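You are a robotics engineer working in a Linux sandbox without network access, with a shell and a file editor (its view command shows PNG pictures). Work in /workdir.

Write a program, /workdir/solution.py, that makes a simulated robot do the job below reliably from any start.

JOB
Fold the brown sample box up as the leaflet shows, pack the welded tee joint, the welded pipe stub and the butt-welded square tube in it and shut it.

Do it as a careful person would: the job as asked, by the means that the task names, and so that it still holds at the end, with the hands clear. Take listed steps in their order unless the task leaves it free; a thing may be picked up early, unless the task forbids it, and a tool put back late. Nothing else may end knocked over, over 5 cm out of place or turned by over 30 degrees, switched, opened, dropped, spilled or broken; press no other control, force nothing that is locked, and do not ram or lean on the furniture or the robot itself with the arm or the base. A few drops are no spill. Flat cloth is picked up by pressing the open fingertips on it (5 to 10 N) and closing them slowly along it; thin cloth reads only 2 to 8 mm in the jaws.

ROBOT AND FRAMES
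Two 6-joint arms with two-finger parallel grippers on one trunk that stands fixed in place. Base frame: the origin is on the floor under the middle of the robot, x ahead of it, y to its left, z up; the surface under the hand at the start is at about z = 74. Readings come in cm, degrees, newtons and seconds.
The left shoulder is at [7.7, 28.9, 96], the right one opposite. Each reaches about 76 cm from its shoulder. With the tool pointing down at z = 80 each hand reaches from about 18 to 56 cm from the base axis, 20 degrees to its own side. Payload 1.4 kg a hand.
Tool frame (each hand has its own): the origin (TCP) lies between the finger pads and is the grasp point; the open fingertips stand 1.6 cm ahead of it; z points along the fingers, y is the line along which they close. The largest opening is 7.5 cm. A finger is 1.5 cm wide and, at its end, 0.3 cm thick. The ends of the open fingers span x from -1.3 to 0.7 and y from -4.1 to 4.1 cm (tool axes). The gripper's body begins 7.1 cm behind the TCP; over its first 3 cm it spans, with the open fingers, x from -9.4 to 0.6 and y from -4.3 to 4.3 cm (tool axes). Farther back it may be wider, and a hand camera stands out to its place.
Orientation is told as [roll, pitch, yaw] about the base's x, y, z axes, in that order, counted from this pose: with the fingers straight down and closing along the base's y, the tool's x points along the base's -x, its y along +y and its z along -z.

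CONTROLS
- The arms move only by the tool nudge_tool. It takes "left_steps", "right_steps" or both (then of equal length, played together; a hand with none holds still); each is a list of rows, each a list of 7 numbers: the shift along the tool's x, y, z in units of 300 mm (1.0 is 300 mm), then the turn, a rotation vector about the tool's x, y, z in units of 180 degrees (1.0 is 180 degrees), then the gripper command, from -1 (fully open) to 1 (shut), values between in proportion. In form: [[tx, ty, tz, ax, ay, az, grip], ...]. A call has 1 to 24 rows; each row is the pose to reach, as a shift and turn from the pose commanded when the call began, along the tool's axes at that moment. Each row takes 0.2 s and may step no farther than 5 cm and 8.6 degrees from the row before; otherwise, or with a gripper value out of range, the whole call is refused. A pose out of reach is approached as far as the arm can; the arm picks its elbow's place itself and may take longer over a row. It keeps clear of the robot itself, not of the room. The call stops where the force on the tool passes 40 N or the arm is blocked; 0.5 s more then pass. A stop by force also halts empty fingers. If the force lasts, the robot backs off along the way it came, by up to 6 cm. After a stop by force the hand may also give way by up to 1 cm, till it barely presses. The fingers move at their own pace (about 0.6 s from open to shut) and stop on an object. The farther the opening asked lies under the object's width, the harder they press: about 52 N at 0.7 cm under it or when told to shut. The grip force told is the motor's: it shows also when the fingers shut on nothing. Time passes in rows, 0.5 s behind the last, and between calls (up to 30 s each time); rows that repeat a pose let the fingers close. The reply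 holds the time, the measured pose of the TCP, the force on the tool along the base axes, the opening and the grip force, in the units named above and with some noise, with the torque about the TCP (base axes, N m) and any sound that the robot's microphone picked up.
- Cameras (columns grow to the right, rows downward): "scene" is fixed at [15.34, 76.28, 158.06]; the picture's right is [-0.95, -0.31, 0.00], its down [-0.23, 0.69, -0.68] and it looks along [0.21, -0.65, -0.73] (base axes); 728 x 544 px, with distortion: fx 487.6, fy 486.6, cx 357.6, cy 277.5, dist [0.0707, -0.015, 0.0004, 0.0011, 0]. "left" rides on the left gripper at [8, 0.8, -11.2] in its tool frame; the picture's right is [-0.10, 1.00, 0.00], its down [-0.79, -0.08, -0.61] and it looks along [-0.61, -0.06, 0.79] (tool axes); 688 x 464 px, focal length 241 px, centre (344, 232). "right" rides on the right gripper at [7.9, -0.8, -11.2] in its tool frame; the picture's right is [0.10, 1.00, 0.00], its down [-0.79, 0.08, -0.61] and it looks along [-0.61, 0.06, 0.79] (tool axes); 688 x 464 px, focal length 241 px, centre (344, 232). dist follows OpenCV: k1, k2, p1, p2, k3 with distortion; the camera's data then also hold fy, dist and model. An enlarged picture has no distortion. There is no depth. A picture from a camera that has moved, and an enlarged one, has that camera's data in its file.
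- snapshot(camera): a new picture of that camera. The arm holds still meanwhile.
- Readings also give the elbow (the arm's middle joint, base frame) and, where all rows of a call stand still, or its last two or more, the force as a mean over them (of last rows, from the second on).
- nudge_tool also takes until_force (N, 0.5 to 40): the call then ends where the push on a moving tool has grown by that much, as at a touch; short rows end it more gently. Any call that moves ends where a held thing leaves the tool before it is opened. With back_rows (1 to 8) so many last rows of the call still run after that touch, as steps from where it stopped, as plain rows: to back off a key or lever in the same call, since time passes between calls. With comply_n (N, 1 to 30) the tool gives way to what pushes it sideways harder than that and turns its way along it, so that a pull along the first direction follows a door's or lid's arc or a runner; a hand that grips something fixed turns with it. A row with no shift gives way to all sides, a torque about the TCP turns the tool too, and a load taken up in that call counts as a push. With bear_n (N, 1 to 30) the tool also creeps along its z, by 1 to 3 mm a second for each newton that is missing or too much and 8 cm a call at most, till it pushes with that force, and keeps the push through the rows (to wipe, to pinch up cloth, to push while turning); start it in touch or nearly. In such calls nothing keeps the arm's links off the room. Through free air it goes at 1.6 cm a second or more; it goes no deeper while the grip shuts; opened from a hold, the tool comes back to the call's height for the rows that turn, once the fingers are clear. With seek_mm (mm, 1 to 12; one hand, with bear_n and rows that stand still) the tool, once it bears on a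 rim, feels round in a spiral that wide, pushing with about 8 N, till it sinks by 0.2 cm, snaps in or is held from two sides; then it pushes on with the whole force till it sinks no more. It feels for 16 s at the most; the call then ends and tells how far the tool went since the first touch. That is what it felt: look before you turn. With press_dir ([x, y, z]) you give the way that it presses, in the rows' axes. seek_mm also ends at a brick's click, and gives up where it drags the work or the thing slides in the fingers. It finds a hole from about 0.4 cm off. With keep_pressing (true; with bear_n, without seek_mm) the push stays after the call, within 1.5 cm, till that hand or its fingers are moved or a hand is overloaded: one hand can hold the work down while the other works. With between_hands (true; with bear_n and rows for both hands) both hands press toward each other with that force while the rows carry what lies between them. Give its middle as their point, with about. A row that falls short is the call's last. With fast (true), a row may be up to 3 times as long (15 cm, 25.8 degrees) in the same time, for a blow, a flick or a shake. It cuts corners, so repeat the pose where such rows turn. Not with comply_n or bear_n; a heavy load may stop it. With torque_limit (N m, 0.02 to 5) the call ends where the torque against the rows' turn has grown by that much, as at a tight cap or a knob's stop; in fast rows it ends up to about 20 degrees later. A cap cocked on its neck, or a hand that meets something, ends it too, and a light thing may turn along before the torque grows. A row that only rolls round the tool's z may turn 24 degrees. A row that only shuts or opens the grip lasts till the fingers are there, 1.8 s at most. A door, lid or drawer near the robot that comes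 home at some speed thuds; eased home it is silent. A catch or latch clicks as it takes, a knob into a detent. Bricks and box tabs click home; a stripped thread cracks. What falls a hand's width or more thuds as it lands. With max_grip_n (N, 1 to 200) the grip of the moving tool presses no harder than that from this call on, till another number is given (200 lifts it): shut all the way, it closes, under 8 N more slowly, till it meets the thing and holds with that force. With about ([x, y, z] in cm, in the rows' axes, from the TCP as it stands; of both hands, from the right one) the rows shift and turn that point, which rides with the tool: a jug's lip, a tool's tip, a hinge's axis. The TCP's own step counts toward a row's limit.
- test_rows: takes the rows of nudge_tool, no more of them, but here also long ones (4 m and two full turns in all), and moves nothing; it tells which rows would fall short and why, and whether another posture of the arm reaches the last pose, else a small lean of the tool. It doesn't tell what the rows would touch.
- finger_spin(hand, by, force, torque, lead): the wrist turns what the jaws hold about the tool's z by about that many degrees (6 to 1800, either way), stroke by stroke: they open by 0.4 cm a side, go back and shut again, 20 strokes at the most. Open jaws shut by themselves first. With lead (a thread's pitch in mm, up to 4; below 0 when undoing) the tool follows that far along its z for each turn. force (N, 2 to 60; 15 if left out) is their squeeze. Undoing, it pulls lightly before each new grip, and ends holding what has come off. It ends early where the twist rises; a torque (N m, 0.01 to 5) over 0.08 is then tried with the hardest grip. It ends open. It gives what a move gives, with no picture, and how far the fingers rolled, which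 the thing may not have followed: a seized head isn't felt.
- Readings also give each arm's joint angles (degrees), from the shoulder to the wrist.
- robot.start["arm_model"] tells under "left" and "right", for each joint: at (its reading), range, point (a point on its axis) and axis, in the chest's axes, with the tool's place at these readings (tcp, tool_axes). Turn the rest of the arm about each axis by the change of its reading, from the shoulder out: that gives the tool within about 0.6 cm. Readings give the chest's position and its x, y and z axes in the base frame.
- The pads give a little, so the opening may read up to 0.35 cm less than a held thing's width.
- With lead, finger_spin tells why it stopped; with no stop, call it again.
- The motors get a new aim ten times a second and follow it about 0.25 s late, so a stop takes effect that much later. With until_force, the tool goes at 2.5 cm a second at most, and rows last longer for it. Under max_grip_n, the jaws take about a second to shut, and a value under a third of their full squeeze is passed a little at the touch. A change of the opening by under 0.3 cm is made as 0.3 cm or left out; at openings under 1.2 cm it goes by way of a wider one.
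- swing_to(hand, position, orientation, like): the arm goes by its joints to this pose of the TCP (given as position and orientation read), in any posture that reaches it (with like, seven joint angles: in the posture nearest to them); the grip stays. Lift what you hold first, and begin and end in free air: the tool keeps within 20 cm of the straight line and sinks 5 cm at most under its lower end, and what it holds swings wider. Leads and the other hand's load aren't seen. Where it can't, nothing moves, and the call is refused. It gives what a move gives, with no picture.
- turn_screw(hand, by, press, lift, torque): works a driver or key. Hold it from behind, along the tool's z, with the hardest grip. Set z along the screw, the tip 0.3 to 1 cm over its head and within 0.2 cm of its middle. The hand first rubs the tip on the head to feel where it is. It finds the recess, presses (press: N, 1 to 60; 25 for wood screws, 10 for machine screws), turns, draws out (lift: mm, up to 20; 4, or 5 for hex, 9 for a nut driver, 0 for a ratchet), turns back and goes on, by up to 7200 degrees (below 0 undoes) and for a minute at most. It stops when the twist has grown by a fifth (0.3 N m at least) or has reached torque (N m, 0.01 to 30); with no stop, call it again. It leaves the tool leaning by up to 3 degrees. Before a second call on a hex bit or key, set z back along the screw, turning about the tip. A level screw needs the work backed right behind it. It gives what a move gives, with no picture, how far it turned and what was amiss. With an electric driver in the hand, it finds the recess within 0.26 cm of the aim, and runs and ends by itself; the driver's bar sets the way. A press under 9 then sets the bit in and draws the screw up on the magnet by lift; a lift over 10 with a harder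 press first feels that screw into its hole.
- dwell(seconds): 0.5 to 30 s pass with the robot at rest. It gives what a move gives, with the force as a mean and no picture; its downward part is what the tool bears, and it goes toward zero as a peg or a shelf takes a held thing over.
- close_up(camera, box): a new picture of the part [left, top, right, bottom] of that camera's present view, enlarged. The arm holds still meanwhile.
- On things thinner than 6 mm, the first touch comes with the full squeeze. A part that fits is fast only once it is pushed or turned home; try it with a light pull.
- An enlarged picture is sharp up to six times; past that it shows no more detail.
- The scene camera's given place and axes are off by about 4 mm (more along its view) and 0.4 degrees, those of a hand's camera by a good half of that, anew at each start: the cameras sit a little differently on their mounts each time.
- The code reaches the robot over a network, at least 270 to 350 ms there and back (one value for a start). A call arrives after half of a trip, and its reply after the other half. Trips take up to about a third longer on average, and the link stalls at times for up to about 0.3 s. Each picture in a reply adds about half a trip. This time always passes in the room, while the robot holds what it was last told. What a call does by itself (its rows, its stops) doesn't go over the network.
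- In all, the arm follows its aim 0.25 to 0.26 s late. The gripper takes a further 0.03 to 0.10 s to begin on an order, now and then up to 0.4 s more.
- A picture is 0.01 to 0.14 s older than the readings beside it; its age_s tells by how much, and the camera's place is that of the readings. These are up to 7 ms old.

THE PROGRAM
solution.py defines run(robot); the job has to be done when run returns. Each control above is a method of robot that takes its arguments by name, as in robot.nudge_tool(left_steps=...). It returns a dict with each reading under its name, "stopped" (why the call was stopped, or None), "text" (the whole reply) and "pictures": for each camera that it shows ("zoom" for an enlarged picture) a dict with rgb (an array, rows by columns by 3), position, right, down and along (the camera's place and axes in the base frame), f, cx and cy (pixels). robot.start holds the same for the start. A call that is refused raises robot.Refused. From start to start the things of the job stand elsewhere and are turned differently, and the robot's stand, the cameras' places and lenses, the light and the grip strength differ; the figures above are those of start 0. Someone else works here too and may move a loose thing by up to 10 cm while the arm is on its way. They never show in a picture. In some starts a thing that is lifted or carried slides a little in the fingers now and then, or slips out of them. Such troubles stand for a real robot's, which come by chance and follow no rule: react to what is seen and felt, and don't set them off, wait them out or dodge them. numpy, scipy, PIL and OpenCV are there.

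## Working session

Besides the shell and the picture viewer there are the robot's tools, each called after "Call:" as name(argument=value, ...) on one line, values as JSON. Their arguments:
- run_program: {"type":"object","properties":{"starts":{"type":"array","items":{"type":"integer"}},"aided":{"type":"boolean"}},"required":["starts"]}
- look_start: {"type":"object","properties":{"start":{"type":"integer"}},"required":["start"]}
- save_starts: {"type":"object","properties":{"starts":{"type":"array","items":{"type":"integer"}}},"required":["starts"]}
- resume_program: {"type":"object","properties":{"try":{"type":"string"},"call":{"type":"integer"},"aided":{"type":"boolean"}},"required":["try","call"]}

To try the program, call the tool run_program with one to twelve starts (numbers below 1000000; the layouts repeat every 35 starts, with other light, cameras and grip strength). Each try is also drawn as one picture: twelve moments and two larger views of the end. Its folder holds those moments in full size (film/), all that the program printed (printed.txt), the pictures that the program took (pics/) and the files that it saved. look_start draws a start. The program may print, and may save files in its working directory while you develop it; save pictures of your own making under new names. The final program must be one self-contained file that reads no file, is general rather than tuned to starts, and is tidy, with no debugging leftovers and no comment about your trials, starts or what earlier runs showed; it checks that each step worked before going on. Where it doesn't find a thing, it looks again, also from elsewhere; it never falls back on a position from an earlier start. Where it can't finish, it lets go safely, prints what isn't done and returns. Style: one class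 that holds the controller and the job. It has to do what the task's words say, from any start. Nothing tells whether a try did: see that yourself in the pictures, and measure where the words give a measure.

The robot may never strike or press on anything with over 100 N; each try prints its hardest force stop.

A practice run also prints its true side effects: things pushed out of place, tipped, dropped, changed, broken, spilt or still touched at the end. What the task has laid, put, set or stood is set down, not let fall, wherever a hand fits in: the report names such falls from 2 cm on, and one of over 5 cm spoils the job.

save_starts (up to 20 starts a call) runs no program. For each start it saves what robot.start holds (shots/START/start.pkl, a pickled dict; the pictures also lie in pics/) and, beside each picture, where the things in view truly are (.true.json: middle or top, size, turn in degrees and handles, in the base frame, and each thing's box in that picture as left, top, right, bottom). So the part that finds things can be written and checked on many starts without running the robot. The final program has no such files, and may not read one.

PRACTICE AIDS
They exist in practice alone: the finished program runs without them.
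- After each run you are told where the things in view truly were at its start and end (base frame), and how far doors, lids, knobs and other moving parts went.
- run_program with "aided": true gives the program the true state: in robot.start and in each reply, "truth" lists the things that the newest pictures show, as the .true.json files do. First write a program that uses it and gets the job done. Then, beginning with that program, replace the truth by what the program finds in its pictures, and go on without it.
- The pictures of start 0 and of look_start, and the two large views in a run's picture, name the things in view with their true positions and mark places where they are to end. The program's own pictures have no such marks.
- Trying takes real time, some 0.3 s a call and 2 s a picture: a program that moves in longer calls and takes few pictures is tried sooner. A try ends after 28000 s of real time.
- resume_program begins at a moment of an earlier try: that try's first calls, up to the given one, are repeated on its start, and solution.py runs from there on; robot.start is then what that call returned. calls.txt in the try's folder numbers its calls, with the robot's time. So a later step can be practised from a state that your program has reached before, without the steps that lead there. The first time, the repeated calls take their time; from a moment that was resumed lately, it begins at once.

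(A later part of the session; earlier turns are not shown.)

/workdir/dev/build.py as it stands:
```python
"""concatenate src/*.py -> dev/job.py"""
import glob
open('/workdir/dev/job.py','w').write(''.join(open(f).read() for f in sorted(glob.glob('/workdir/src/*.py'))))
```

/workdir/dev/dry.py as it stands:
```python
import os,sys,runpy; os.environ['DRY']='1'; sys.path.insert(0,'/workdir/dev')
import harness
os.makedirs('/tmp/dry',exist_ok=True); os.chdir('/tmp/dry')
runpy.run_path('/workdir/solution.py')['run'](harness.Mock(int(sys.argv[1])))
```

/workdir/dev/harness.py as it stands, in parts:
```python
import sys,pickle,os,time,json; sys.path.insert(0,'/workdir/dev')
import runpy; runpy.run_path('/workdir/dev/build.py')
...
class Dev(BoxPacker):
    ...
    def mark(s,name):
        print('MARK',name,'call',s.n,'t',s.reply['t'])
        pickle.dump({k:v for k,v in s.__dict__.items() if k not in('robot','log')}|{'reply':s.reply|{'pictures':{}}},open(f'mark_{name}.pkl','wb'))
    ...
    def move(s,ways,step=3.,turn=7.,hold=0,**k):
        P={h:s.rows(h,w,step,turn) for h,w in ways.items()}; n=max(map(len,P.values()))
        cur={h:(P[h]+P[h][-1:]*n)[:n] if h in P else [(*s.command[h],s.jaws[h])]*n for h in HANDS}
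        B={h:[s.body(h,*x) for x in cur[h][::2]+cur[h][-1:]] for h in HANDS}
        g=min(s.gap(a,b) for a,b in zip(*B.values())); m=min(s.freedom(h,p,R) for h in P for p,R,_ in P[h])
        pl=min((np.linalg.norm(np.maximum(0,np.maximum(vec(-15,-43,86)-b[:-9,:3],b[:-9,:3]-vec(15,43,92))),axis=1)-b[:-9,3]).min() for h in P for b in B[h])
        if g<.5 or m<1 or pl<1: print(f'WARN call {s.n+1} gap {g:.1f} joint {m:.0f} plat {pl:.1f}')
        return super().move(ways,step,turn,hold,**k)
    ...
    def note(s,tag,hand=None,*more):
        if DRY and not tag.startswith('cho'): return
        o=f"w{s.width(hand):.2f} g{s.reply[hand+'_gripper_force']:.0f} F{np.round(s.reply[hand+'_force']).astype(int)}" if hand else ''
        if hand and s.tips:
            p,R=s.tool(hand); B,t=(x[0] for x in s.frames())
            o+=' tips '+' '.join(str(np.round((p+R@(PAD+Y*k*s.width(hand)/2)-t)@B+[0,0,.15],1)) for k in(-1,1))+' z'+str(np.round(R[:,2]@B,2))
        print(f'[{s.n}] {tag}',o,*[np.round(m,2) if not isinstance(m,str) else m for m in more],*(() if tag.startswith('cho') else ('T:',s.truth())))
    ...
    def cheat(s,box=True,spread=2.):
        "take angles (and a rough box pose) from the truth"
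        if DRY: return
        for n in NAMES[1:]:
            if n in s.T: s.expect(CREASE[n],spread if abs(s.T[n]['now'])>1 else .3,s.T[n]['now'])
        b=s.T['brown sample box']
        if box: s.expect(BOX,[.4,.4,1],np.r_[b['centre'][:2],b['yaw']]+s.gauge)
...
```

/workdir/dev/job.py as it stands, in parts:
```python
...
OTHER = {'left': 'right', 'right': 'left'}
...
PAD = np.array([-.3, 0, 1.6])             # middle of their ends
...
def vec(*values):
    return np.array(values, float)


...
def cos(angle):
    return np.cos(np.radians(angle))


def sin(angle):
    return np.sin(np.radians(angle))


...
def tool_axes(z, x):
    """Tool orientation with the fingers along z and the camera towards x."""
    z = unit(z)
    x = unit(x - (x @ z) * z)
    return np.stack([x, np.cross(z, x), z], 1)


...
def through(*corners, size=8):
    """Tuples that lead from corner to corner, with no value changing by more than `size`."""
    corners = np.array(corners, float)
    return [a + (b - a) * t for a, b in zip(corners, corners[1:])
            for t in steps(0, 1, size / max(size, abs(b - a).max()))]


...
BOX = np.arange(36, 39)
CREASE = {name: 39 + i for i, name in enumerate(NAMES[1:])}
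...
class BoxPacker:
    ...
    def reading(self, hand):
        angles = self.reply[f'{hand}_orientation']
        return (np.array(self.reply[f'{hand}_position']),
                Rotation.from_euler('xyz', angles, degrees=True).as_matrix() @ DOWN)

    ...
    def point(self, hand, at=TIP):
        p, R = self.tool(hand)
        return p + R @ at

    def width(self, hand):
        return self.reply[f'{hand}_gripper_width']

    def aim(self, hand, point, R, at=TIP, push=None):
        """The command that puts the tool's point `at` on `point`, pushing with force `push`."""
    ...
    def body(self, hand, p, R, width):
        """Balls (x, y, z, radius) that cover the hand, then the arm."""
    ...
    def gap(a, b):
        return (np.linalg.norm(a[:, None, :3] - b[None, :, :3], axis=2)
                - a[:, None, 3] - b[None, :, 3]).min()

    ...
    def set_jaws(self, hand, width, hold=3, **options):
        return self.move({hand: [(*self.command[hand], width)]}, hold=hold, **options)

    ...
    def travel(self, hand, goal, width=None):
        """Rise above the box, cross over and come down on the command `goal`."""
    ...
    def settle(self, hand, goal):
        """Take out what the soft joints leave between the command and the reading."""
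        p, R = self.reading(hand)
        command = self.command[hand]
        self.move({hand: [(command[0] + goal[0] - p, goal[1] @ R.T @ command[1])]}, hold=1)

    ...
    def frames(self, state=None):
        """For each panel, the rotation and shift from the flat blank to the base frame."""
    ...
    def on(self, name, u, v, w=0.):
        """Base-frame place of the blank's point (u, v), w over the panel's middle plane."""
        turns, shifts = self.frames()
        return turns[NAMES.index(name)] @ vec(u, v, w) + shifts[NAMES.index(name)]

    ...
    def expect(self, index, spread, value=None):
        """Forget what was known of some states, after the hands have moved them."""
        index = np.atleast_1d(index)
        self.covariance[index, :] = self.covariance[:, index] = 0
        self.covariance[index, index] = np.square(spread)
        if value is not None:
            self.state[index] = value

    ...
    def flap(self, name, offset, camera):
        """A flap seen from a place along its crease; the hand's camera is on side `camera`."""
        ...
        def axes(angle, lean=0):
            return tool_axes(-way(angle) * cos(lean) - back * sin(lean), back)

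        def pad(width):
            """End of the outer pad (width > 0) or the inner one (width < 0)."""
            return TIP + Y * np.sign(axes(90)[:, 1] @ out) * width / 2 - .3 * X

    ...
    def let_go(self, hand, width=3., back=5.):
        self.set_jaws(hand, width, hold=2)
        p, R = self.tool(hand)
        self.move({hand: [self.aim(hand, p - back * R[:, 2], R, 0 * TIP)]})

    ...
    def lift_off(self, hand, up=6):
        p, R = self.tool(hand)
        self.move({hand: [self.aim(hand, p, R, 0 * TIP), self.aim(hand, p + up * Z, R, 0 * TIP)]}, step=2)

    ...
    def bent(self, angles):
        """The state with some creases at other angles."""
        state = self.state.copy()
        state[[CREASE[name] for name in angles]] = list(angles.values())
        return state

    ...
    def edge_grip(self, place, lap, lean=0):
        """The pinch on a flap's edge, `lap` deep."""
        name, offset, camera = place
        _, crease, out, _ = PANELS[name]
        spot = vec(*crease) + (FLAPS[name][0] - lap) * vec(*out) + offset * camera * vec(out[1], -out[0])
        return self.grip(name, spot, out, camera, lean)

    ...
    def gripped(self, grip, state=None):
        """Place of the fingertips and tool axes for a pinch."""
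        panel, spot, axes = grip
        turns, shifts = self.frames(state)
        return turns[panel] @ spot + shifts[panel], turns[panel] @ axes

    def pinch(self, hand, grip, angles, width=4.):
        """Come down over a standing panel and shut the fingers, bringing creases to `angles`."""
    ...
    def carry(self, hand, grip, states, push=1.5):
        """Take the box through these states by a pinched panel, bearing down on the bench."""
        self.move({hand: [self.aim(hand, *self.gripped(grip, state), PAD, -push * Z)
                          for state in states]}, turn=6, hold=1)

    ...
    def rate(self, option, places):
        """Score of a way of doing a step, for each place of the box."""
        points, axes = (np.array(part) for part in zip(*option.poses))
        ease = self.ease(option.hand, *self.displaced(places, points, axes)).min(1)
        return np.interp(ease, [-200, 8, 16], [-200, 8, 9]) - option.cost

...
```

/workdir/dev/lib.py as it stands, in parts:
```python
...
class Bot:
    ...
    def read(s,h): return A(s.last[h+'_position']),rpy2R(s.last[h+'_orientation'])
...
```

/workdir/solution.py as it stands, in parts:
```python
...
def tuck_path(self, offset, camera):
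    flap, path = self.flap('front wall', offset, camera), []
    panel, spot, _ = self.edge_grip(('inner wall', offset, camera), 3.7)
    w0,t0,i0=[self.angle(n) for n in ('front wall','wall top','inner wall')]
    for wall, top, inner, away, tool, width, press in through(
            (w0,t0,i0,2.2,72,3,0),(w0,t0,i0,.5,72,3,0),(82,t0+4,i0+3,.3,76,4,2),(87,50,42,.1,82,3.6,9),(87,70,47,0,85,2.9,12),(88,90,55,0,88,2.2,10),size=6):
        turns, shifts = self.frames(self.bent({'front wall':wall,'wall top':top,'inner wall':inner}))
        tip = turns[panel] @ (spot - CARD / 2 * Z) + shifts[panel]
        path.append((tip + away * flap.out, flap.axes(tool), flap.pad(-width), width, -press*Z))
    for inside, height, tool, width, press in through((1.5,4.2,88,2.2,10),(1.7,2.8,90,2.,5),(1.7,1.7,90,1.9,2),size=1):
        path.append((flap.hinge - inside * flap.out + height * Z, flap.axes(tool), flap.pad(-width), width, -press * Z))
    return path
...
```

Call:
resume_program(try="063_start27", call=206, aided=true)

```text
start 27: the program ran to its end; ended at 467 s after 18 calls; force stops 0; side effects: sample box is still touched; sample box front is still touched; sample box inner is still touched; picture: runs/064_start27/film.png
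truly, at the start (base frame, cm): brown sample box middle [42.6, 14.8, 74.1], turned 8.0 degrees; welded tee joint middle [27.0, -19.1, 75.3], turned 24.0 degrees; brown sample box inside top [42.5, 15.0, 74.3], turned 8.0 degrees; welded pipe stub middle [38.2, -19.8, 75.3], turned 172.0 degrees; butt-welded square tube middle [48.7, -13.4, 75.2], turned 116.0 degrees; brown sample box inner wall middle [44.8, -2.3, 74.1], turned to -0.0 degrees (shut 90.0, open 0.0); brown sample box left front ear middle [31.4, 2.0, 74.1], turned to -0.0 degrees (shut 90.0, open 0.0); brown sample box wall top middle [44.4, 0.7, 74.1], turned to -0.0 degrees (shut 90.0, open 0.0); brown sample box left side middle [29.9, 13.2, 74.1], turned to 0.0 degrees (shut 90.0, open 0.0); brown sample box front wall middle [44.1, 3.6, 74.1], turned to -0.0 degrees (shut 90.0, open 0.0); brown sample box left back ear middle [28.4, 24.3, 74.1], turned to 0.0 degrees (shut 90.0, open 0.0); brown sample box back wall middle [41.1, 26.1, 74.1], turned to -0.0 degrees (shut 90.0, open 0.0); brown sample box right front ear middle [56.7, 5.4, 74.1], turned to -0.0 degrees (shut 90.0, open 0.0); brown sample box left lid wing middle [27.9, 35.6, 74.1], turned to 0.0 degrees (shut 90.0, open 0.0); brown sample box right side middle [55.3, 16.5, 74.1], turned to 0.0 degrees (shut 90.0, open 0.0); brown sample box lid middle [39.6, 36.8, 74.1], turned to 0.0 degrees (shut 90.0, open 0.0)
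truly, at the end (base frame, cm): brown sample box middle [33.7, 19.1, 74.1], turned -20.0 degrees; welded tee joint middle [27.0, -19.1, 75.3], turned 24.0 degrees; brown sample box inside top [33.7, 19.2, 74.3], turned -20.0 degrees; welded pipe stub middle [38.2, -19.8, 75.3], turned 172.0 degrees; butt-welded square tube middle [48.7, -13.4, 75.2], turned 116.0 degrees; brown sample box wall top middle [30.8, 11.3, 79.6], turned to 61.2 degrees (shut 90.0, open 0.0); brown sample box inner wall middle [31.6, 13.5, 78.1], turned to 68.3 degrees (shut 90.0, open 0.0); brown sample box front wall middle [30.6, 11.0, 76.8], turned to 90.6 degrees (shut 90.0, open 0.0); brown sample box right front ear middle [37.8, 8.9, 77.0], turned to 93.7 degrees (shut 90.0, open 0.0); brown sample box back wall middle [37.6, 29.7, 74.1], turned to 0.1 degrees (shut 90.0, open 0.0); brown sample box left back ear middle [29.8, 29.9, 77.0], turned to 80.6 degrees (shut 90.0, open 0.0); brown sample box left side middle [24.0, 22.7, 76.8], turned to 86.3 degrees (shut 90.0, open 0.0); brown sample box right back ear middle [43.7, 24.7, 77.0], turned to 80.7 degrees (shut 90.0, open 0.0); brown sample box right side middle [43.3, 15.5, 76.8], turned to 86.3 degrees (shut 90.0, open 0.0); brown sample box left front ear middle [23.9, 14.0, 77.0], turned to 93.7 degrees (shut 90.0, open 0.0); brown sample box lid middle [41.4, 39.8, 74.2], turned to -0.1 degrees (shut 90.0, open 0.0)
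truly, parts that move: brown sample box inner wall turns from 90 (shut) to 0 (open) degrees: -0 at the start, -0 to 68.3 on the way, 68.3 at the end; brown sample box left front ear turns from 90 (shut) to 0 (open) degrees: -0 at the start, -0 to 106.2 on the way, 93.7 at the end; brown sample box wall top turns from 90 (shut) to 0 (open) degrees: -0 at the start, -0 to 61.2 on the way, 61.2 at the end; brown sample box left side turns from 90 (shut) to 0 (open) degrees: 0 at the start, 0 to 86.3 on the way, 86.3 at the end; brown sample box front wall turns from 90 (shut) to 0 (open) degrees: -0 at the start, -0 to 91.3 on the way, 90.6 at the end; brown sample box left back ear turns from 90 (shut) to 0 (open) degrees: 0 at the start, 0 to 80.6 on the way, 80.6 at the end; brown sample box back wall turns from 90 (shut) to 0 (open) degrees: -0 at the start, -0 to 0.1 on the way, 0.1 at the end; brown sample box right front ear turns from 90 (shut) to 0 (open) degrees: -0 at the start, -0 to 108.6 on the way, 93.7 at the end
 z[-0.    0.13 -0.99] T: FW=75 WT=48 IW=52 LS=82 LFE=87 LBE=81 RS=82 RFE=87 RBE=81 |33.6,19.1,-20
[211] roll w3.38 g0 F[-2 -4 10] tips [ 2.5 -7.2  5.8] [  2.5 -10.6   5.4] z[-0.    0.11 -0.99] T: FW=89 WT=47 IW=52 LS=84 LFE=106 LBE=81 RS=84 RFE=106 RBE=81 |33.6,19.1,-20
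[212] roll w2.79 g0 F[ 0 -2 13] tips [ 2.5 -7.   5.7] [ 2.5 -9.8  5.5] z[ 0.    0.09 -1.  ] T: FW=91 WT=48 IW=53 LS=85 LFE=104 LBE=81 RS=86 RFE=109 RBE=81 |33.6,19.1,-20
[213] roll w2.51 g0 F[-1 -2 14] tips [ 2.5 -6.9  5.7] [ 2.5 -9.4  5.6] z[-0.    0.06 -1.  ] T: FW=91 WT=49 IW=53 LS=85 LFE=100 LBE=81 RS=86 RFE=108 RBE=81 |33.6,19.1,-20
[214] roll w2.20 g0 F[-1 -2 12] tips [ 2.6 -6.9  5.7] [ 2.6 -9.1  5.6] z[-0.    0.05 -1.  ] T: FW=91 WT=50 IW=53 LS=85 LFE=99 LBE=81 RS=87 RFE=108 RBE=81 |33.6,19.1,-20
[215] roll w2.19 g0 F[-2 -3 14] tips [ 2.6 -6.9  5.7] [ 2.6 -9.1  5.6] z[ 0.01  0.04 -1.  ] T: FW=91 WT=50 IW=53 LS=85 LFE=99 LBE=81 RS=87 RFE=108 RBE=81 |33.6,19.1,-20
[216] roll w2.19 g0 F[-1 -1 15] tips [ 2.7 -6.8  5.7] [ 2.6 -9.   5.7] z[ 0.02  0.03 -1.  ] T: FW=91 WT=50 IW=53 LS=85 LFE=99 LBE=81 RS=87 RFE=108 RBE=81 |33.6,19.1,-20
[217] roll w2.19 g0 F[-3 -3 14] tips [ 2.6 -6.8  5.7] [ 2.6 -9.   5.7] z[ 0.02  0.01 -1.  ] T: FW=91 WT=51 IW=54 LS=85 LFE=99 LBE=81 RS=87 RFE=108 RBE=81 |33.6,19.1,-20
[218] roll w1.88 g0 F[-2 -2 12] tips [ 2.7 -6.7  5.6] [ 2.7 -8.6  5.5] z[ 0.02  0.02 -1.  ] T: FW=91 WT=52 IW=58 LS=85 LFE=96 LBE=81 RS=87 RFE=101 RBE=81 |33.7,19.1,-20
[219] roll w1.88 g0 F[-2 -1 13] tips [ 2.7 -6.7  5.6] [ 2.7 -8.6  5.5] z[ 0.02  0.02 -1.  ] T: FW=91 WT=52 IW=58 LS=85 LFE=96 LBE=81 RS=87 RFE=101 RBE=81 |33.7,19.1,-20
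[220] down w1.88 g1 F[-1 -1 13] tips [ 2.7 -6.7  5.6] [ 2.7 -8.6  5.5] z[ 0.02  0.02 -1.  ] T: FW=91 WT=52 IW=58 LS=85 LFE=96 LBE=81 RS=87 RFE=100 RBE=81 |33.7,19.1,-20
MARK down call 220 t 459.5
[221] close w1.65 g9 F[-1 -2 14] tips [ 2.7 -6.9  5.5] [ 2.7 -8.6  5.5] z[ 0.03  0.03 -1.  ] T: FW=91 WT=52 IW=61 LS=85 LFE=94 LBE=81 RS=87 RFE=97 RBE=81 |33.7,19.1,-20
[222] close w1.41 g12 F[-1 -3 14] tips [ 2.7 -7.2  5.5] [ 2.7 -8.6  5.5] z[ 0.03  0.02 -1.  ] T: FW=91 WT=54 IW=64 LS=85 LFE=94 LBE=81 RS=87 RFE=97 RBE=81 |33.7,19.1,-20
[223] close w1.31 g20 F[-2  0 14] tips [ 2.7 -7.3  5.5] [ 2.7 -8.6  5.5] z[ 0.03  0.02 -1.  ] T: FW=91 WT=54 IW=66 LS=85 LFE=94 LBE=81 RS=87 RFE=97 RBE=81 |33.7,19.1,-20
[224] opened w3.04 g1 F[-2 -1  7] tips [ 2.8 -5.7  4.1] [ 2.8 -8.8  4. ] z[ 0.03  0.04 -1.  ] T: FW=91 WT=61 IW=68 LS=86 LFE=94 LBE=81 RS=86 RFE=94 RBE=81 |33.7,19.1,-20
```

```bash
cd /workdir && head -5 runs/064_start27/printed.txt; cat runs/061_start27/printed.txt
```

```text
(2.5, -1)
[208] roll w3.40 g0 F[-2 -5  1] tips [  2.5 -11.2   6.7] [  2.5 -14.5   5.8] z[ 0.    0.27 -0.96] T: FW=58 WT=27 IW=33 LS=83 LFE=83 LBE=81 RS=83 RFE=83 RBE=81 |33.6,19.1,-20
[209] roll w3.97 g0 F[-2 -4  1] tips [ 2.5 -9.1  6.9] [  2.5 -12.9   6. ] z[-0.    0.22 -0.97] T: FW=73 WT=33 IW=38 LS=82 LFE=86 LBE=81 RS=82 RFE=86 RBE=81 |33.6,19.1,-20
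[210] roll w3.69 g0 F[-5 -7  7] tips [ 2.6 -8.5  6.1] [  2.6 -12.1   5.6] z[-0.    0.13 -0.99] T: FW=75 WT=48 IW=52 LS=82 LFE=87 LBE=81 RS=82 RFE=87 RBE=81 |33.6,19.1,-20
[211] roll w3.38 g0 F[-2 -4 10] tips [ 2.5 -7.2  5.8] [  2.5 -10.6   5.4] z[-0.    0.11 -0.99] T: FW=89 WT=47 IW=52 LS=84 LFE=106 LBE=81 RS=84 RFE=106 RBE=81 |33.6,19.1,-20
[192] roll w3.15 g0 F[-2 -5  0] tips [  2.5 -10.7   9.7] [  2.6 -13.7   8.6] z[ 0.    0.34 -0.94] T: FW=74 WT=10 IW=3 LS=79 LFE=86 LBE=81 RS=79 RFE=86 RBE=81 |33.6,19.0,-21
[193] roll w4.29 g0 F[-4 -8  0] tips [ 2.4 -7.   9.8] [  2.5 -11.    8.4] z[-0.01  0.32 -0.95] T: FW=91 WT=18 IW=7 LS=79 LFE=93 LBE=81 RS=79 RFE=93 RBE=81 |33.6,19.0,-21
[194] roll w5.40 g0 F[-2 -6  2] tips [ 2.4 -5.   8.7] [  2.4 -10.3   7.3] z[-0.    0.27 -0.96] T: FW=93 WT=35 IW=14 LS=79 LFE=108 LBE=81 RS=79 RFE=108 RBE=81 |33.6,19.0,-21
[195] roll w6.00 g0 F[-3 -6  5] tips [ 2.4 -4.2  7.3] [  2.5 -10.1   6.1] z[ 0.    0.21 -0.98] T: FW=94 WT=53 IW=16 LS=79 LFE=110 LBE=81 RS=80 RFE=109 RBE=81 |33.6,19.0,-21
[196] roll w6.02 g0 F[-1 -2  9] tips [ 2.6 -4.2  6.8] [  2.6 -10.2   5.9] z[ 0.01  0.16 -0.99] T: FW=93 WT=53 IW=25 LS=80 LFE=111 LBE=81 RS=81 RFE=110 RBE=81 |33.6,19.0,-21
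[197] roll w4.92 g0 F[-4 -4 13] tips [ 2.6 -4.3  6.2] [ 2.6 -9.2  5.8] z[ 0.01  0.08 -1.  ] T: FW=93 WT=47 IW=40 LS=82 LFE=110 LBE=81 RS=82 RFE=110 RBE=81 |33.6,19.0,-21
[198] roll w4.26 g10 F[-3 -2 15] tips [ 2.6 -4.3  6. ] [ 2.7 -8.6  5.8] z[ 0.02  0.04 -1.  ] T: FW=92 WT=46 IW=46 LS=83 LFE=110 LBE=81 RS=83 RFE=110 RBE=81 |33.6,19.0,-21
[199] roll w3.44 g13 F[-3 -3 17] tips [ 2.7 -5.1  5.8] [ 2.6 -8.6  5.7] z[ 0.02  0.03 -1.  ] T: FW=92 WT=37 IW=61 LS=83 LFE=108 LBE=81 RS=83 RFE=108 RBE=81 |33.6,19.0,-21
[200] roll w2.32 g12 F[-2 -2 18] tips [ 2.7 -6.2  6. ] [ 2.7 -8.5  5.9] z[ 0.03  0.03 -1.  ] T: FW=92 WT=36 IW=63 LS=84 LFE=108 LBE=81 RS=84 RFE=107 RBE=81 |33.6,19.0,-20
[201] roll w1.04 g6 F[-3 -1 16] tips [ 2.7 -7.2  6.2] [ 2.7 -8.2  6.1] z[ 0.04  0.03 -1.  ] T: FW=92 WT=48 IW=48 LS=85 LFE=106 LBE=81 RS=85 RFE=106 RBE=81 |33.6,19.0,-20
[202] squeezed w0.00 g36 F[-3 -3 15] tips [ 2.8 -7.7  6.3] [ 2.8 -7.7  6.3] z[ 0.04  0.03 -1.  ] T: FW=91 WT=50 IW=41 LS=84 LFE=102 LBE=81 RS=84 RFE=102 RBE=81 |33.6,19.1,-20
MARK sq call 202 t 431.7
[204] done  T: FW=53 WT=26 IW=33 LS=83 LFE=82 LBE=81 RS=83 RFE=82 RBE=81 |33.6,19.1,-20
```

View /workdir/runs/064_start27/film.png

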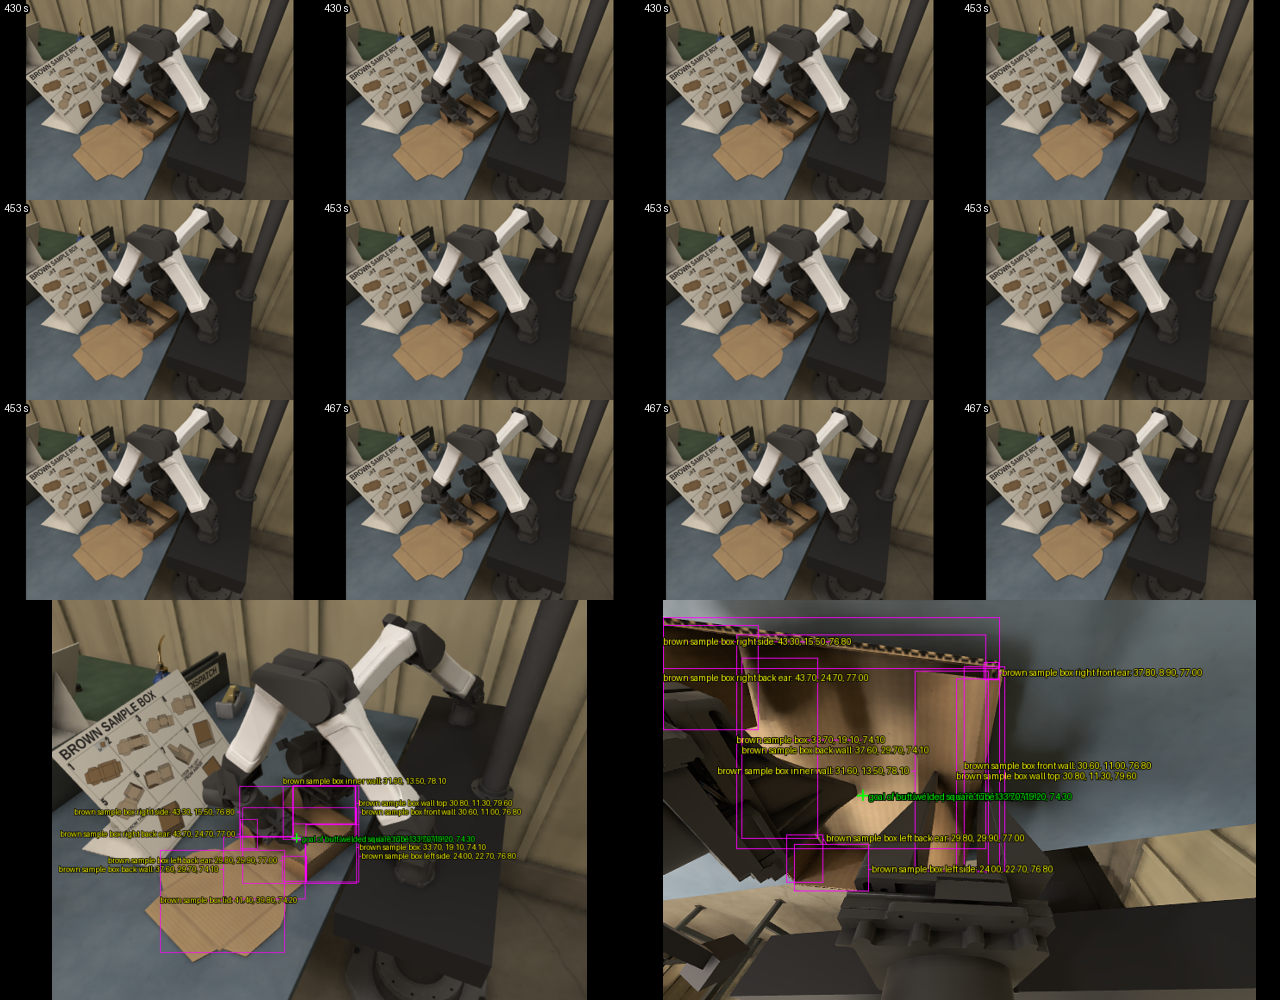

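```bash
cd /workdir && python3 - <<'E'
s=open('solution.py').read()
s=s.replace("(w0,t0,i0,2.2,72,3,0),(w0,t0,i0,.5,72,3,0),(82,t0+4,i0+3,.3,76,4,2),(87,50,42,.1,82,3.6,9),(87,70,47,0,85,2.9,12),(88,90,55,0,88,2.2,10),size=6)",
"(w0,t0,i0,2.2,68,3,0),(w0,t0,i0,.5,68,3,0),(86,t0+4,i0+3,0,66,4,0),(88,50,42,0,66,3.6,10),(88,70,47,0,68,3.2,14),(88,90,55,0,76,2.3,12),size=6)")
s=s.replace("through((1.5,4.2,88,2.2,10),(1.7,2.8,90,2.,5)","through((1.5,4.2,76,2.3,12),(1.7,2.8,86,2.,6)")
open('solution.py','w').write(s)
E
python3 dev/dry.py 27
```

```text
(2.5, -1)
MARK down call 220 t 435.4
```

Call:
resume_program(try="063_start27", call=206, aided=true)

```text
start 27: the program ran to its end; ended at 468 s after 18 calls; force stops 0; side effects: sample box is still touched; sample box front is still touched; sample box inner is still touched; picture: runs/065_start27/film.png
truly, at the start (base frame, cm): brown sample box middle [42.6, 14.8, 74.1], turned 8.0 degrees; welded tee joint middle [27.0, -19.1, 75.3], turned 24.0 degrees; brown sample box inside top [42.5, 15.0, 74.3], turned 8.0 degrees; welded pipe stub middle [38.2, -19.8, 75.3], turned 172.0 degrees; butt-welded square tube middle [48.7, -13.4, 75.2], turned 116.0 degrees; brown sample box inner wall middle [44.8, -2.3, 74.1], turned to -0.0 degrees (shut 90.0, open 0.0); brown sample box left front ear middle [31.4, 2.0, 74.1], turned to -0.0 degrees (shut 90.0, open 0.0); brown sample box wall top middle [44.4, 0.7, 74.1], turned to -0.0 degrees (shut 90.0, open 0.0); brown sample box left side middle [29.9, 13.2, 74.1], turned to 0.0 degrees (shut 90.0, open 0.0); brown sample box front wall middle [44.1, 3.6, 74.1], turned to -0.0 degrees (shut 90.0, open 0.0); brown sample box left back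 ear middle [28.4, 24.3, 74.1], turned to 0.0 degrees (shut 90.0, open 0.0); brown sample box back wall middle [41.1, 26.1, 74.1], turned to -0.0 degrees (shut 90.0, open 0.0); brown sample box right front ear middle [56.7, 5.4, 74.1], turned to -0.0 degrees (shut 90.0, open 0.0); brown sample box left lid wing middle [27.9, 35.6, 74.1], turned to 0.0 degrees (shut 90.0, open 0.0); brown sample box right side middle [55.3, 16.5, 74.1], turned to 0.0 degrees (shut 90.0, open 0.0); brown sample box lid middle [39.6, 36.8, 74.1], turned to 0.0 degrees (shut 90.0, open 0.0)
truly, at the end (base frame, cm): brown sample box middle [33.7, 19.1, 74.1], turned -20.0 degrees; welded tee joint middle [27.0, -19.1, 75.3], turned 24.0 degrees; brown sample box inside top [33.7, 19.3, 74.3], turned -20.0 degrees; welded pipe stub middle [38.2, -19.8, 75.3], turned 172.0 degrees; butt-welded square tube middle [48.7, -13.4, 75.2], turned 116.0 degrees; brown sample box wall top middle [30.6, 10.8, 79.7], turned to 41.4 degrees (shut 90.0, open 0.0); brown sample box inner wall middle [31.5, 13.4, 79.3], turned to 67.1 degrees (shut 90.0, open 0.0); brown sample box front wall middle [30.6, 10.8, 76.8], turned to 85.8 degrees (shut 90.0, open 0.0); brown sample box right front ear middle [37.7, 8.7, 77.0], turned to 89.0 degrees (shut 90.0, open 0.0); brown sample box back wall middle [37.6, 29.7, 74.1], turned to 0.1 degrees (shut 90.0, open 0.0); brown sample box left back ear middle [29.7, 29.9, 77.0], turned to 80.6 degrees (shut 90.0, open 0.0); brown sample box left side middle [24.0, 22.7, 76.8], turned to 85.5 degrees (shut 90.0, open 0.0); brown sample box right back ear middle [43.7, 24.7, 77.0], turned to 80.7 degrees (shut 90.0, open 0.0); brown sample box left front ear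 middle [23.8, 13.8, 77.0], turned to 89.0 degrees (shut 90.0, open 0.0); brown sample box right side middle [43.4, 15.5, 76.8], turned to 85.4 degrees (shut 90.0, open 0.0); brown sample box lid middle [41.4, 39.8, 74.2], turned to -0.1 degrees (shut 90.0, open 0.0)
truly, parts that move: brown sample box inner wall turns from 90 (shut) to 0 (open) degrees: -0 at the start, -0 to 84.7 on the way, 67.1 at the end; brown sample box left front ear turns from 90 (shut) to 0 (open) degrees: -0 at the start, -0 to 107.5 on the way, 89 at the end; brown sample box wall top turns from 90 (shut) to 0 (open) degrees: -0 at the start, -0 to 50.2 on the way, 41.4 at the end; brown sample box left side turns from 90 (shut) to 0 (open) degrees: 0 at the start, 0 to 88.2 on the way, 85.5 at the end; brown sample box front wall turns from 90 (shut) to 0 (open) degrees: -0 at the start, -0 to 91.3 on the way, 85.8 at the end; brown sample box left back ear turns from 90 (shut) to 0 (open) degrees: 0 at the start, 0 to 80.6 on the way, 80.6 at the end; brown sample box back wall turns from 90 (shut) to 0 (open) degrees: -0 at the start, -0 to 0.1 on the way, 0.1 at the end; brown sample box right front ear turns from 90 (shut) to 0 (open) degrees: -0 at the start, -0 to 107.6 on the way, 89 at the end
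 -0.92] T: FW=79 WT=42 IW=48 LS=82 LFE=87 LBE=81 RS=82 RFE=87 RBE=81 |33.6,19.1,-20
[211] roll w3.65 g2 F[ 0  1 10] tips [ 2.7 -7.4  5.7] [  2.7 -10.7   4.3] z[ 0.    0.38 -0.92] T: FW=85 WT=46 IW=54 LS=83 LFE=99 LBE=81 RS=83 RFE=99 RBE=81 |33.6,19.1,-20
[212] roll w3.15 g2 F[ 0 -2 14] tips [ 2.7 -6.8  5.4] [ 2.7 -9.7  4.2] z[ 0.01  0.38 -0.93] T: FW=91 WT=47 IW=54 LS=86 LFE=108 LBE=81 RS=86 RFE=108 RBE=81 |33.6,19.1,-20
[213] roll w2.60 g1 F[-1 -2 15] tips [ 2.6 -6.8  5.5] [ 2.7 -9.3  4.7] z[ 0.01  0.29 -0.96] T: FW=91 WT=48 IW=54 LS=86 LFE=107 LBE=81 RS=86 RFE=108 RBE=81 |33.6,19.1,-20
[214] roll w2.36 g3 F[-2 -2 15] tips [ 2.6 -6.7  5.5] [ 2.6 -9.   5. ] z[ 0.01  0.23 -0.97] T: FW=91 WT=48 IW=55 LS=86 LFE=107 LBE=81 RS=86 RFE=107 RBE=81 |33.6,19.1,-20
[215] roll w2.34 g1 F[-3 -3 15] tips [ 2.6 -6.6  5.5] [ 2.7 -8.9  5.1] z[ 0.01  0.19 -0.98] T: FW=91 WT=48 IW=56 LS=86 LFE=107 LBE=81 RS=86 RFE=107 RBE=81 |33.6,19.1,-20
[216] roll w2.22 g10 F[-4 -8 16] tips [ 2.5 -6.5  5.5] [ 2.5 -8.7  5.2] z[ 0.01  0.14 -0.99] T: FW=91 WT=46 IW=60 LS=87 LFE=106 LBE=81 RS=87 RFE=106 RBE=81 |33.6,19.1,-20
[217] roll w2.20 g9 F[-4 -6 14] tips [ 2.6 -6.6  5.5] [ 2.6 -8.8  5.3] z[ 0.01  0.09 -1.  ] T: FW=91 WT=46 IW=61 LS=87 LFE=106 LBE=81 RS=87 RFE=106 RBE=81 |33.7,19.1,-20
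[218] roll w2.19 g14 F[-4 -4 12] tips [ 2.7 -6.5  5.5] [ 2.7 -8.7  5.4] z[ 0.02  0.05 -1.  ] T: FW=91 WT=45 IW=64 LS=87 LFE=105 LBE=81 RS=87 RFE=105 RBE=81 |33.7,19.1,-20
[219] roll w2.17 g14 F[-4 -5 12] tips [ 2.7 -6.5  5.5] [ 2.7 -8.7  5.4] z[ 0.02  0.02 -1.  ] T: FW=91 WT=45 IW=64 LS=87 LFE=105 LBE=81 RS=87 RFE=105 RBE=81 |33.7,19.1,-20
[220] down w2.17 g14 F[-4 -3 12] tips [ 2.7 -6.5  5.5] [ 2.7 -8.7  5.4] z[ 0.02  0.02 -1.  ] T: FW=91 WT=45 IW=65 LS=87 LFE=105 LBE=81 RS=87 RFE=105 RBE=81 |33.7,19.1,-20
MARK down call 220 t 461.2
[221] close w1.69 g12 F[-1 -2 14] tips [ 2.7 -6.9  5.6] [ 2.7 -8.6  5.5] z[ 0.03  0.02 -1.  ] T: FW=91 WT=45 IW=69 LS=87 LFE=102 LBE=81 RS=88 RFE=102 RBE=81 |33.7,19.1,-20
[222] close w1.56 g19 F[-1 -1 14] tips [ 2.8 -7.   5.6] [ 2.8 -8.6  5.5] z[ 0.03  0.02 -1.  ] T: FW=91 WT=43 IW=72 LS=88 LFE=101 LBE=81 RS=88 RFE=101 RBE=81 |33.7,19.1,-20
[223] close w1.08 g16 F[-2 -2 13] tips [ 2.7 -7.5  5.5] [ 2.7 -8.6  5.5] z[ 0.03  0.02 -1.  ] T: FW=91 WT=48 IW=85 LS=88 LFE=93 LBE=81 RS=88 RFE=93 RBE=81 |33.7,19.1,-20
[224] opened w2.98 g0 F[-2 -2 14] tips [ 2.8 -6.2  5.6] [ 2.8 -9.2  5.5] z[ 0.03  0.03 -1.  ] T: FW=86 WT=41 IW=67 LS=86 LFE=89 LBE=81 RS=85 RFE=89 RBE=81 |33.7,19.1,-20
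```

```bash
cd /workdir
cat > solution.py <<'E'
import sys; sys.path.insert(0,'/workdir/dev')
from harness import *
def run(robot):
    b=Dev(robot,('063_start27','soft')); b.tips=True; b.cheat(False)
    hand='right'; place=(2.5,-1); flap=b.flap('front wall',*place)
    def pose(inside,height,tool,width): return flap.hinge-inside*flap.out+height*Z, flap.axes(tool), flap.pad(-width)
    # (inside, height, tool, width, inward, down)
    panel, spot, _ = b.edge_grip(('inner wall', *place), 2.8)
    t,s=b.frames(); c=t[panel]@(spot-.15*Z)+s[panel]-flap.hinge; i0,h0=-c@flap.out,c[2]; print(i0,h0)
    p,R,at=pose(i0-2.2,h0,70,3); b.travel(hand,b.aim(hand,p,R,at),3)
    bias=0
    for row in [(i0-.4,h0,70,3,0,0),(0,7.3,70,4,1.5,1),(1.8,6.9,70,4.3,2,2),(2.6,6.5,70,4.3,2.2,3),(2.6,6.5,70,4.3,2.2,3),(2.8,5.6,72,4.,1.5,8),(2.7,4.7,76,3.4,1,11),(2.4,3.8,82,2.8,2,10),(2.,3,86,2.3,3,7),(1.6,2.2,90,1.9,3,5),(1.2,1.6,90,1.45,3,4),(.85,1.2,90,1.1,3,3)]:
        p,R,at=pose(*row[:4])
        b.move({hand:[(*b.aim(hand,p-bias*flap.out,R,at,-row[4]*flap.out-row[5]*Z),row[3])]},step=1,turn=4,hold=1)
        miss=(b.point(hand,flap.pad(b.width(hand)))-(p+R@(flap.pad(row[3])-at)))@flap.out
        bias+=.7*miss
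        b.note('r',hand,bias)
    b.mark('down')
    b.set_jaws(hand,3); b.note('opened',hand)
E
python3 dev/dry.py 27
```

```text
-2.580208820356406 7.212052919717948
MARK down call 219 t 435.4
```

Call:
resume_program(try="063_start27", call=206, aided=true)

```text
start 27: the program ran to its end; ended at 467 s after 17 calls; force stops 0; side effects: sample box front is still touched; sample box inner is still touched; picture: runs/066_start27/film.png
truly, at the start (base frame, cm): brown sample box middle [42.6, 14.8, 74.1], turned 8.0 degrees; welded tee joint middle [27.0, -19.1, 75.3], turned 24.0 degrees; brown sample box inside top [42.5, 15.0, 74.3], turned 8.0 degrees; welded pipe stub middle [38.2, -19.8, 75.3], turned 172.0 degrees; butt-welded square tube middle [48.7, -13.4, 75.2], turned 116.0 degrees; brown sample box inner wall middle [44.8, -2.3, 74.1], turned to -0.0 degrees (shut 90.0, open 0.0); brown sample box left front ear middle [31.4, 2.0, 74.1], turned to -0.0 degrees (shut 90.0, open 0.0); brown sample box wall top middle [44.4, 0.7, 74.1], turned to -0.0 degrees (shut 90.0, open 0.0); brown sample box left side middle [29.9, 13.2, 74.1], turned to 0.0 degrees (shut 90.0, open 0.0); brown sample box front wall middle [44.1, 3.6, 74.1], turned to -0.0 degrees (shut 90.0, open 0.0); brown sample box left back ear middle [28.4, 24.3, 74.1], turned to 0.0 degrees (shut 90.0, open 0.0); brown sample box back wall middle [41.1, 26.1, 74.1], turned to -0.0 degrees (shut 90.0, open 0.0); brown sample box right front ear middle [56.7, 5.4, 74.1], turned to -0.0 degrees (shut 90.0, open 0.0); brown sample box left lid wing middle [27.9, 35.6, 74.1], turned to 0.0 degrees (shut 90.0, open 0.0); brown sample box right side middle [55.3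, 16.5, 74.1], turned to 0.0 degrees (shut 90.0, open 0.0); brown sample box lid middle [39.6, 36.8, 74.1], turned to 0.0 degrees (shut 90.0, open 0.0)
truly, at the end (base frame, cm): brown sample box middle [33.8, 19.2, 74.2], turned -20.0 degrees; welded tee joint middle [27.0, -19.1, 75.3], turned 24.0 degrees; brown sample box inside top [33.9, 19.4, 74.3], turned -20.0 degrees; welded pipe stub middle [38.2, -19.8, 75.3], turned 172.0 degrees; butt-welded square tube middle [48.7, -13.4, 75.2], turned 116.0 degrees; brown sample box inner wall middle [31.4, 12.7, 77.8], turned to 107.3 degrees (shut 90.0, open 0.0); brown sample box front wall middle [30.8, 11.0, 76.8], turned to 88.1 degrees (shut 90.0, open 0.0); brown sample box wall top middle [30.8, 11.1, 79.7], turned to 40.4 degrees (shut 90.0, open 0.0); brown sample box right front ear middle [37.8, 8.8, 76.9], turned to 89.4 degrees (shut 90.0, open 0.0); brown sample box back wall middle [37.7, 29.8, 74.2], turned to -0.1 degrees (shut 90.0, open 0.0); brown sample box left back ear middle [29.9, 30.0, 76.9], turned to 80.4 degrees (shut 90.0, open 0.0); brown sample box left side middle [24.1, 22.7, 76.8], turned to 87.4 degrees (shut 90.0, open 0.0); brown sample box left front ear middle [24.0, 13.9, 76.9], turned to 89.4 degrees (shut 90.0, open 0.0); brown sample box right back ear middle [43.7, 24.9, 76.9], turned to 80.5 degrees (shut 90.0, open 0.0); brown sample box right side middle [43.4, 15.7, 76.8], turned to 87.4 degrees (shut 90.0, open 0.0); brown sample box lid middle [41.4, 40.0, 74.1], turned to 0.1 degrees (shut 90.0, open 0.0)
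truly, parts that move: brown sample box inner wall turns from 90 (shut) to 0 (open) degrees: -0 at the start, -0 to 122.2 on the way, 107.3 at the end; brown sample box left front ear turns from 90 (shut) to 0 (open) degrees: -0 at the start, -0 to 102.5 on the way, 89.4 at the end; brown sample box wall top turns from 90 (shut) to 0 (open) degrees: -0 at the start, -0 to 51.7 on the way, 40.4 at the end; brown sample box left side turns from 90 (shut) to 0 (open) degrees: 0 at the start, 0 to 87.6 on the way, 87.4 at the end; brown sample box front wall turns from 90 (shut) to 0 (open) degrees: -0 at the start, -0 to 91.3 on the way, 88.1 at the end; brown sample box left back ear turns from 90 (shut) to 0 (open) degrees: 0 at the start, 0 to 80.6 on the way, 80.4 at the end; brown sample box back wall turns from 90 (shut) to 0 (open) degrees: -0 at the start, -0.4 to 0.1 on the way, -0.1 at the end; brown sample box right front ear turns from 90 (shut) to 0 (open) degrees: -0 at the start, -0 to 102.5 on the way, 89.4 at the end
8] r w3.00 g0 F[-1 -1  1] tips [  2.6 -11.7   7.4] [  2.6 -14.5   6.4] z[ 0.    0.35 -0.94] 0.03 T: FW=53 WT=26 IW=33 LS=83 LFE=82 LBE=81 RS=83 RFE=82 RBE=81 |33.6,19.1,-20
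[209] r w3.99 g0 F[ 0 -3  2] tips [ 2.5 -8.3  7.7] [  2.5 -12.    6.3] z[-0.    0.36 -0.93] -0.26 T: FW=75 WT=29 IW=34 LS=82 LFE=87 LBE=81 RS=82 RFE=87 RBE=81 |33.6,19.1,-20
[210] r w4.28 g0 F[-1 -2  1] tips [ 2.4 -6.8  7.2] [  2.5 -10.8   5.7] z[-0.01  0.36 -0.93] -0.34 T: FW=85 WT=32 IW=37 LS=82 LFE=89 LBE=81 RS=82 RFE=89 RBE=81 |33.6,19.1,-20
[211] r w4.28 g0 F[ 0 -2  2] tips [ 2.5 -6.2  6.8] [  2.5 -10.2   5.3] z[-0.01  0.36 -0.93] -0.3 T: FW=89 WT=34 IW=41 LS=82 LFE=92 LBE=81 RS=82 RFE=92 RBE=81 |33.6,19.1,-20
[212] r w4.28 g0 F[-2 -3  2] tips [ 2.5 -6.2  6.8] [  2.5 -10.2   5.3] z[-0.01  0.36 -0.93] -0.26 T: FW=89 WT=34 IW=41 LS=82 LFE=92 LBE=81 RS=82 RFE=92 RBE=81 |33.6,19.1,-20
[213] r w4.03 g1 F[0 0 7] tips [ 2.5 -6.   5.8] [ 2.5 -9.8  4.5] z[-0.    0.32 -0.95] -0.15 T: FW=90 WT=42 IW=55 LS=82 LFE=95 LBE=81 RS=82 RFE=95 RBE=81 |33.6,19.1,-20
[214] r w3.38 g1 F[ 0 -2 11] tips [ 2.5 -6.1  5.3] [ 2.5 -9.4  4.5] z[ 0.    0.25 -0.97] -0.07 T: FW=91 WT=41 IW=66 LS=83 LFE=95 LBE=81 RS=83 RFE=95 RBE=81 |33.6,19.1,-20
STOPPED 215 stopped in row 4 (right hand): the held thing left the tool; the comma
[216] r w2.62 g8 F[3 5 8] tips [ 2.3 -5.9  3.5] [ 2.3 -8.5  3.1] z[-0.01  0.16 -0.99] -0.44 T: FW=89 WT=42 IW=101 LS=85 LFE=89 LBE=80 RS=85 RFE=89 RBE=81 |33.9,19.5,-20
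[217] r w2.36 g6 F[2 3 5] tips [ 2.1 -6.   3.1] [ 2.1 -8.3  2.8] z[-0.02  0.11 -0.99] -0.89 T: FW=89 WT=46 IW=106 LS=86 LFE=90 LBE=80 RS=86 RFE=90 RBE=81 |33.9,19.5,-20
STOPPED 218 stopped in row 2 (right hand): the held thing left the tool; the comma
[219] r w1.75 g4 F[-1 -4  8] tips [ 2.1 -6.5  2.8] [ 2.1 -8.3  2.7] z[-0.01  0.06 -1.  ] -1.35 T: FW=90 WT=49 IW=114 LS=87 LFE=90 LBE=80 RS=87 RFE=90 RBE=81 |33.9,19.5,-20
STOPPED 220 stopped in row 2 (right hand): the held thing left the tool; the comma
[221] r w1.39 g5 F[2 3 5] tips [ 2.1 -6.9  2.7] [ 2.1 -8.3  2.6] z[-0.    0.07 -1.  ] -1.79 T: FW=90 WT=48 IW=121 LS=88 LFE=90 LBE=80 RS=88 RFE=90 RBE=81 |33.9,19.4,-20
[222] r w1.12 g10 F[0 2 5] tips [ 2.3 -7.1  2.6] [ 2.3 -8.2  2.5] z[ 0.    0.09 -1.  ] -2.25 T: FW=90 WT=52 IW=122 LS=88 LFE=90 LBE=80 RS=88 RFE=90 RBE=81 |33.9,19.5,-20
MARK down call 222 t 464.4
[223] opened w3.04 g1 F[1 0 3] tips [ 2.4 -5.7  2.6] [ 2.4 -8.7  2.3] z[ 0.01  0.11 -0.99] T: FW=88 WT=40 IW=107 LS=87 LFE=89 LBE=80 RS=87 RFE=89 RBE=80 |33.8,19.2,-20
```

```bash
cd /workdir && head -5 runs/066_start27/printed.txt
```

```text
-2.600223717052685 7.13626439962502
[208] r w3.00 g0 F[-1 -1  1] tips [  2.6 -11.7   7.4] [  2.6 -14.5   6.4] z[ 0.    0.35 -0.94] 0.03 T: FW=53 WT=26 IW=33 LS=83 LFE=82 LBE=81 RS=83 RFE=82 RBE=81 |33.6,19.1,-20
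[209] r w3.99 g0 F[ 0 -3  2] tips [ 2.5 -8.3  7.7] [  2.5 -12.    6.3] z[-0.    0.36 -0.93] -0.26 T: FW=75 WT=29 IW=34 LS=82 LFE=87 LBE=81 RS=82 RFE=87 RBE=81 |33.6,19.1,-20
[210] r w4.28 g0 F[-1 -2  1] tips [ 2.4 -6.8  7.2] [  2.5 -10.8   5.7] z[-0.01  0.36 -0.93] -0.34 T: FW=85 WT=32 IW=37 LS=82 LFE=89 LBE=81 RS=82 RFE=89 RBE=81 |33.6,19.1,-20
[211] r w4.28 g0 F[ 0 -2  2] tips [ 2.5 -6.2  6.8] [  2.5 -10.2   5.3] z[-0.01  0.36 -0.93] -0.3 T: FW=89 WT=34 IW=41 LS=82 LFE=92 LBE=81 RS=82 RFE=92 RBE=81 |33.6,19.1,-20
```

```bash
cd /workdir
cat > solution.py <<'E'
import sys; sys.path.insert(0,'/workdir/dev')
from harness import *
def gap_for(b,hand,poses):
    o=OTHER[hand]; B=b.body(o,*b.reading(o),b.width(o))
    return min(b.gap(b.body(hand,*b.aim(hand,p,R,PAD),3),B) for p,R in poses)
def pick(b,opts):
    best=None
    for o in opts:
        e=b.rate(o,b.state[BOX][None])[0]
        if e<0: continue
        g=gap_for(b,o.hand,o.poses); sc=min(e,3*g)
        if best is None or sc>best[0]: best=(sc,e,g,o)
    print(best[:3],best[3].tag); return best[3]
def run(robot):
    b=Dev(robot,('066_start27','down')); b.tips=True
    for n,a in (('front wall',90),('wall top',55),('inner wall',122),('left side',88),('right side',88),('left front ear',90),('right front ear',90)): b.expect(CREASE[n],1,a)
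    b.state[BOX]+=[.3,.4,0]
    b.set_jaws('right',0,hold=6,max_grip_n=12); b.note('light','right')
    b.lift_off('left',7); b.note('off','right')
    for name,su in (('left side',-1),('right side',1)):
        def ways():
            for v,camera,lean in product((0,2,4),(-1,1),(-30,-20,-10,0,10,20,30)):
                grip=b.grip(name,(su*13.7,v),(su,0),camera,lean); p,R=b.gripped(grip,b.bent({name:94}))
                yield SimpleNamespace(hand='left',grip=grip,poses=[(p,R),(p-5.5*R[:,2],R)],cost=abs(lean)/20,tag=(v,camera,lean))
        w=pick(b,ways())
        b.pinch('left',w.grip,{name:89},3.5)
        b.carry('left',w.grip,[b.bent({name:a}) for a in (92,96,96)],4); b.note('squared','left')
        b.let_go('left',3,5); b.note('left go','left')
    b.mark('square')
    base=b.frames()[0][0]
    def ways():
        for u,spin,lu,lv in product((-8.5,8.5),(0,90,180,270),(-30,-15,0,15,30),(-30,-15,0,15,30)):
            R=tool_axes(base@vec(np.tan(np.radians(lu)),-np.tan(np.radians(lv)),-1),base@vec(cos(spin),sin(spin),0)); p=b.on('base',u,-8.25,5.7)
            yield SimpleNamespace(hand='left',p=p,R=R,poses=[(p,R),(p+4*Z,R)],cost=np.hypot(lu,lv)/15,tag=(u,spin,lu,lv))
    w=pick(b,ways())
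E
python3 dev/dry.py 27
```

```text
(np.float64(8.0), np.float64(8.0), np.float64(3.217755023103439)) (4, -1, -20)
(np.float64(8.5), np.float64(8.5), np.float64(3.6519491823453927)) (4, 1, -10)
MARK square call 240 t 464.4
(np.float64(1.0261910009077968), np.float64(5.913890115997402), np.float64(0.3420636669692656)) (8.5, 270, -15, 30)
```

```bash
cd /workdir && cat >> solution.py <<'E'
    b.travel('left',b.aim('left',w.p+2.5*Z,w.R,PAD),0); b.settle('left',b.aim('left',w.p+2.5*Z,w.R,PAD))
    b.move({'left':[b.aim('left',w.p-.2*Z,w.R,PAD)]},step=.5,hold=1); b.note('touch','left')
    for f in (8,15,22,28):
        b.move({'left':[b.aim('left',w.p-.2*Z,w.R,PAD,-f*Z)]},step=1,hold=2); b.note('press','left',f)
E
python3 dev/dry.py 27
```

```text
(np.float64(8.0), np.float64(8.0), np.float64(3.217755023103439)) (4, -1, -20)
(np.float64(8.5), np.float64(8.5), np.float64(3.6519491823453927)) (4, 1, -10)
MARK square call 240 t 464.4
(np.float64(1.0261910009077968), np.float64(5.913890115997402), np.float64(0.3420636669692656)) (8.5, 270, -15, 30)
WARN call 241 gap 0.5 joint 10 plat 23.4
WARN call 244 gap -1.0 joint 17 plat 23.6
WARN call 245 gap -3.6 joint 20 plat 23.5
WARN call 246 gap -4.0 joint 23 plat 23.6
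WARN call 247 gap -2.0 joint 26 plat 23.6
```

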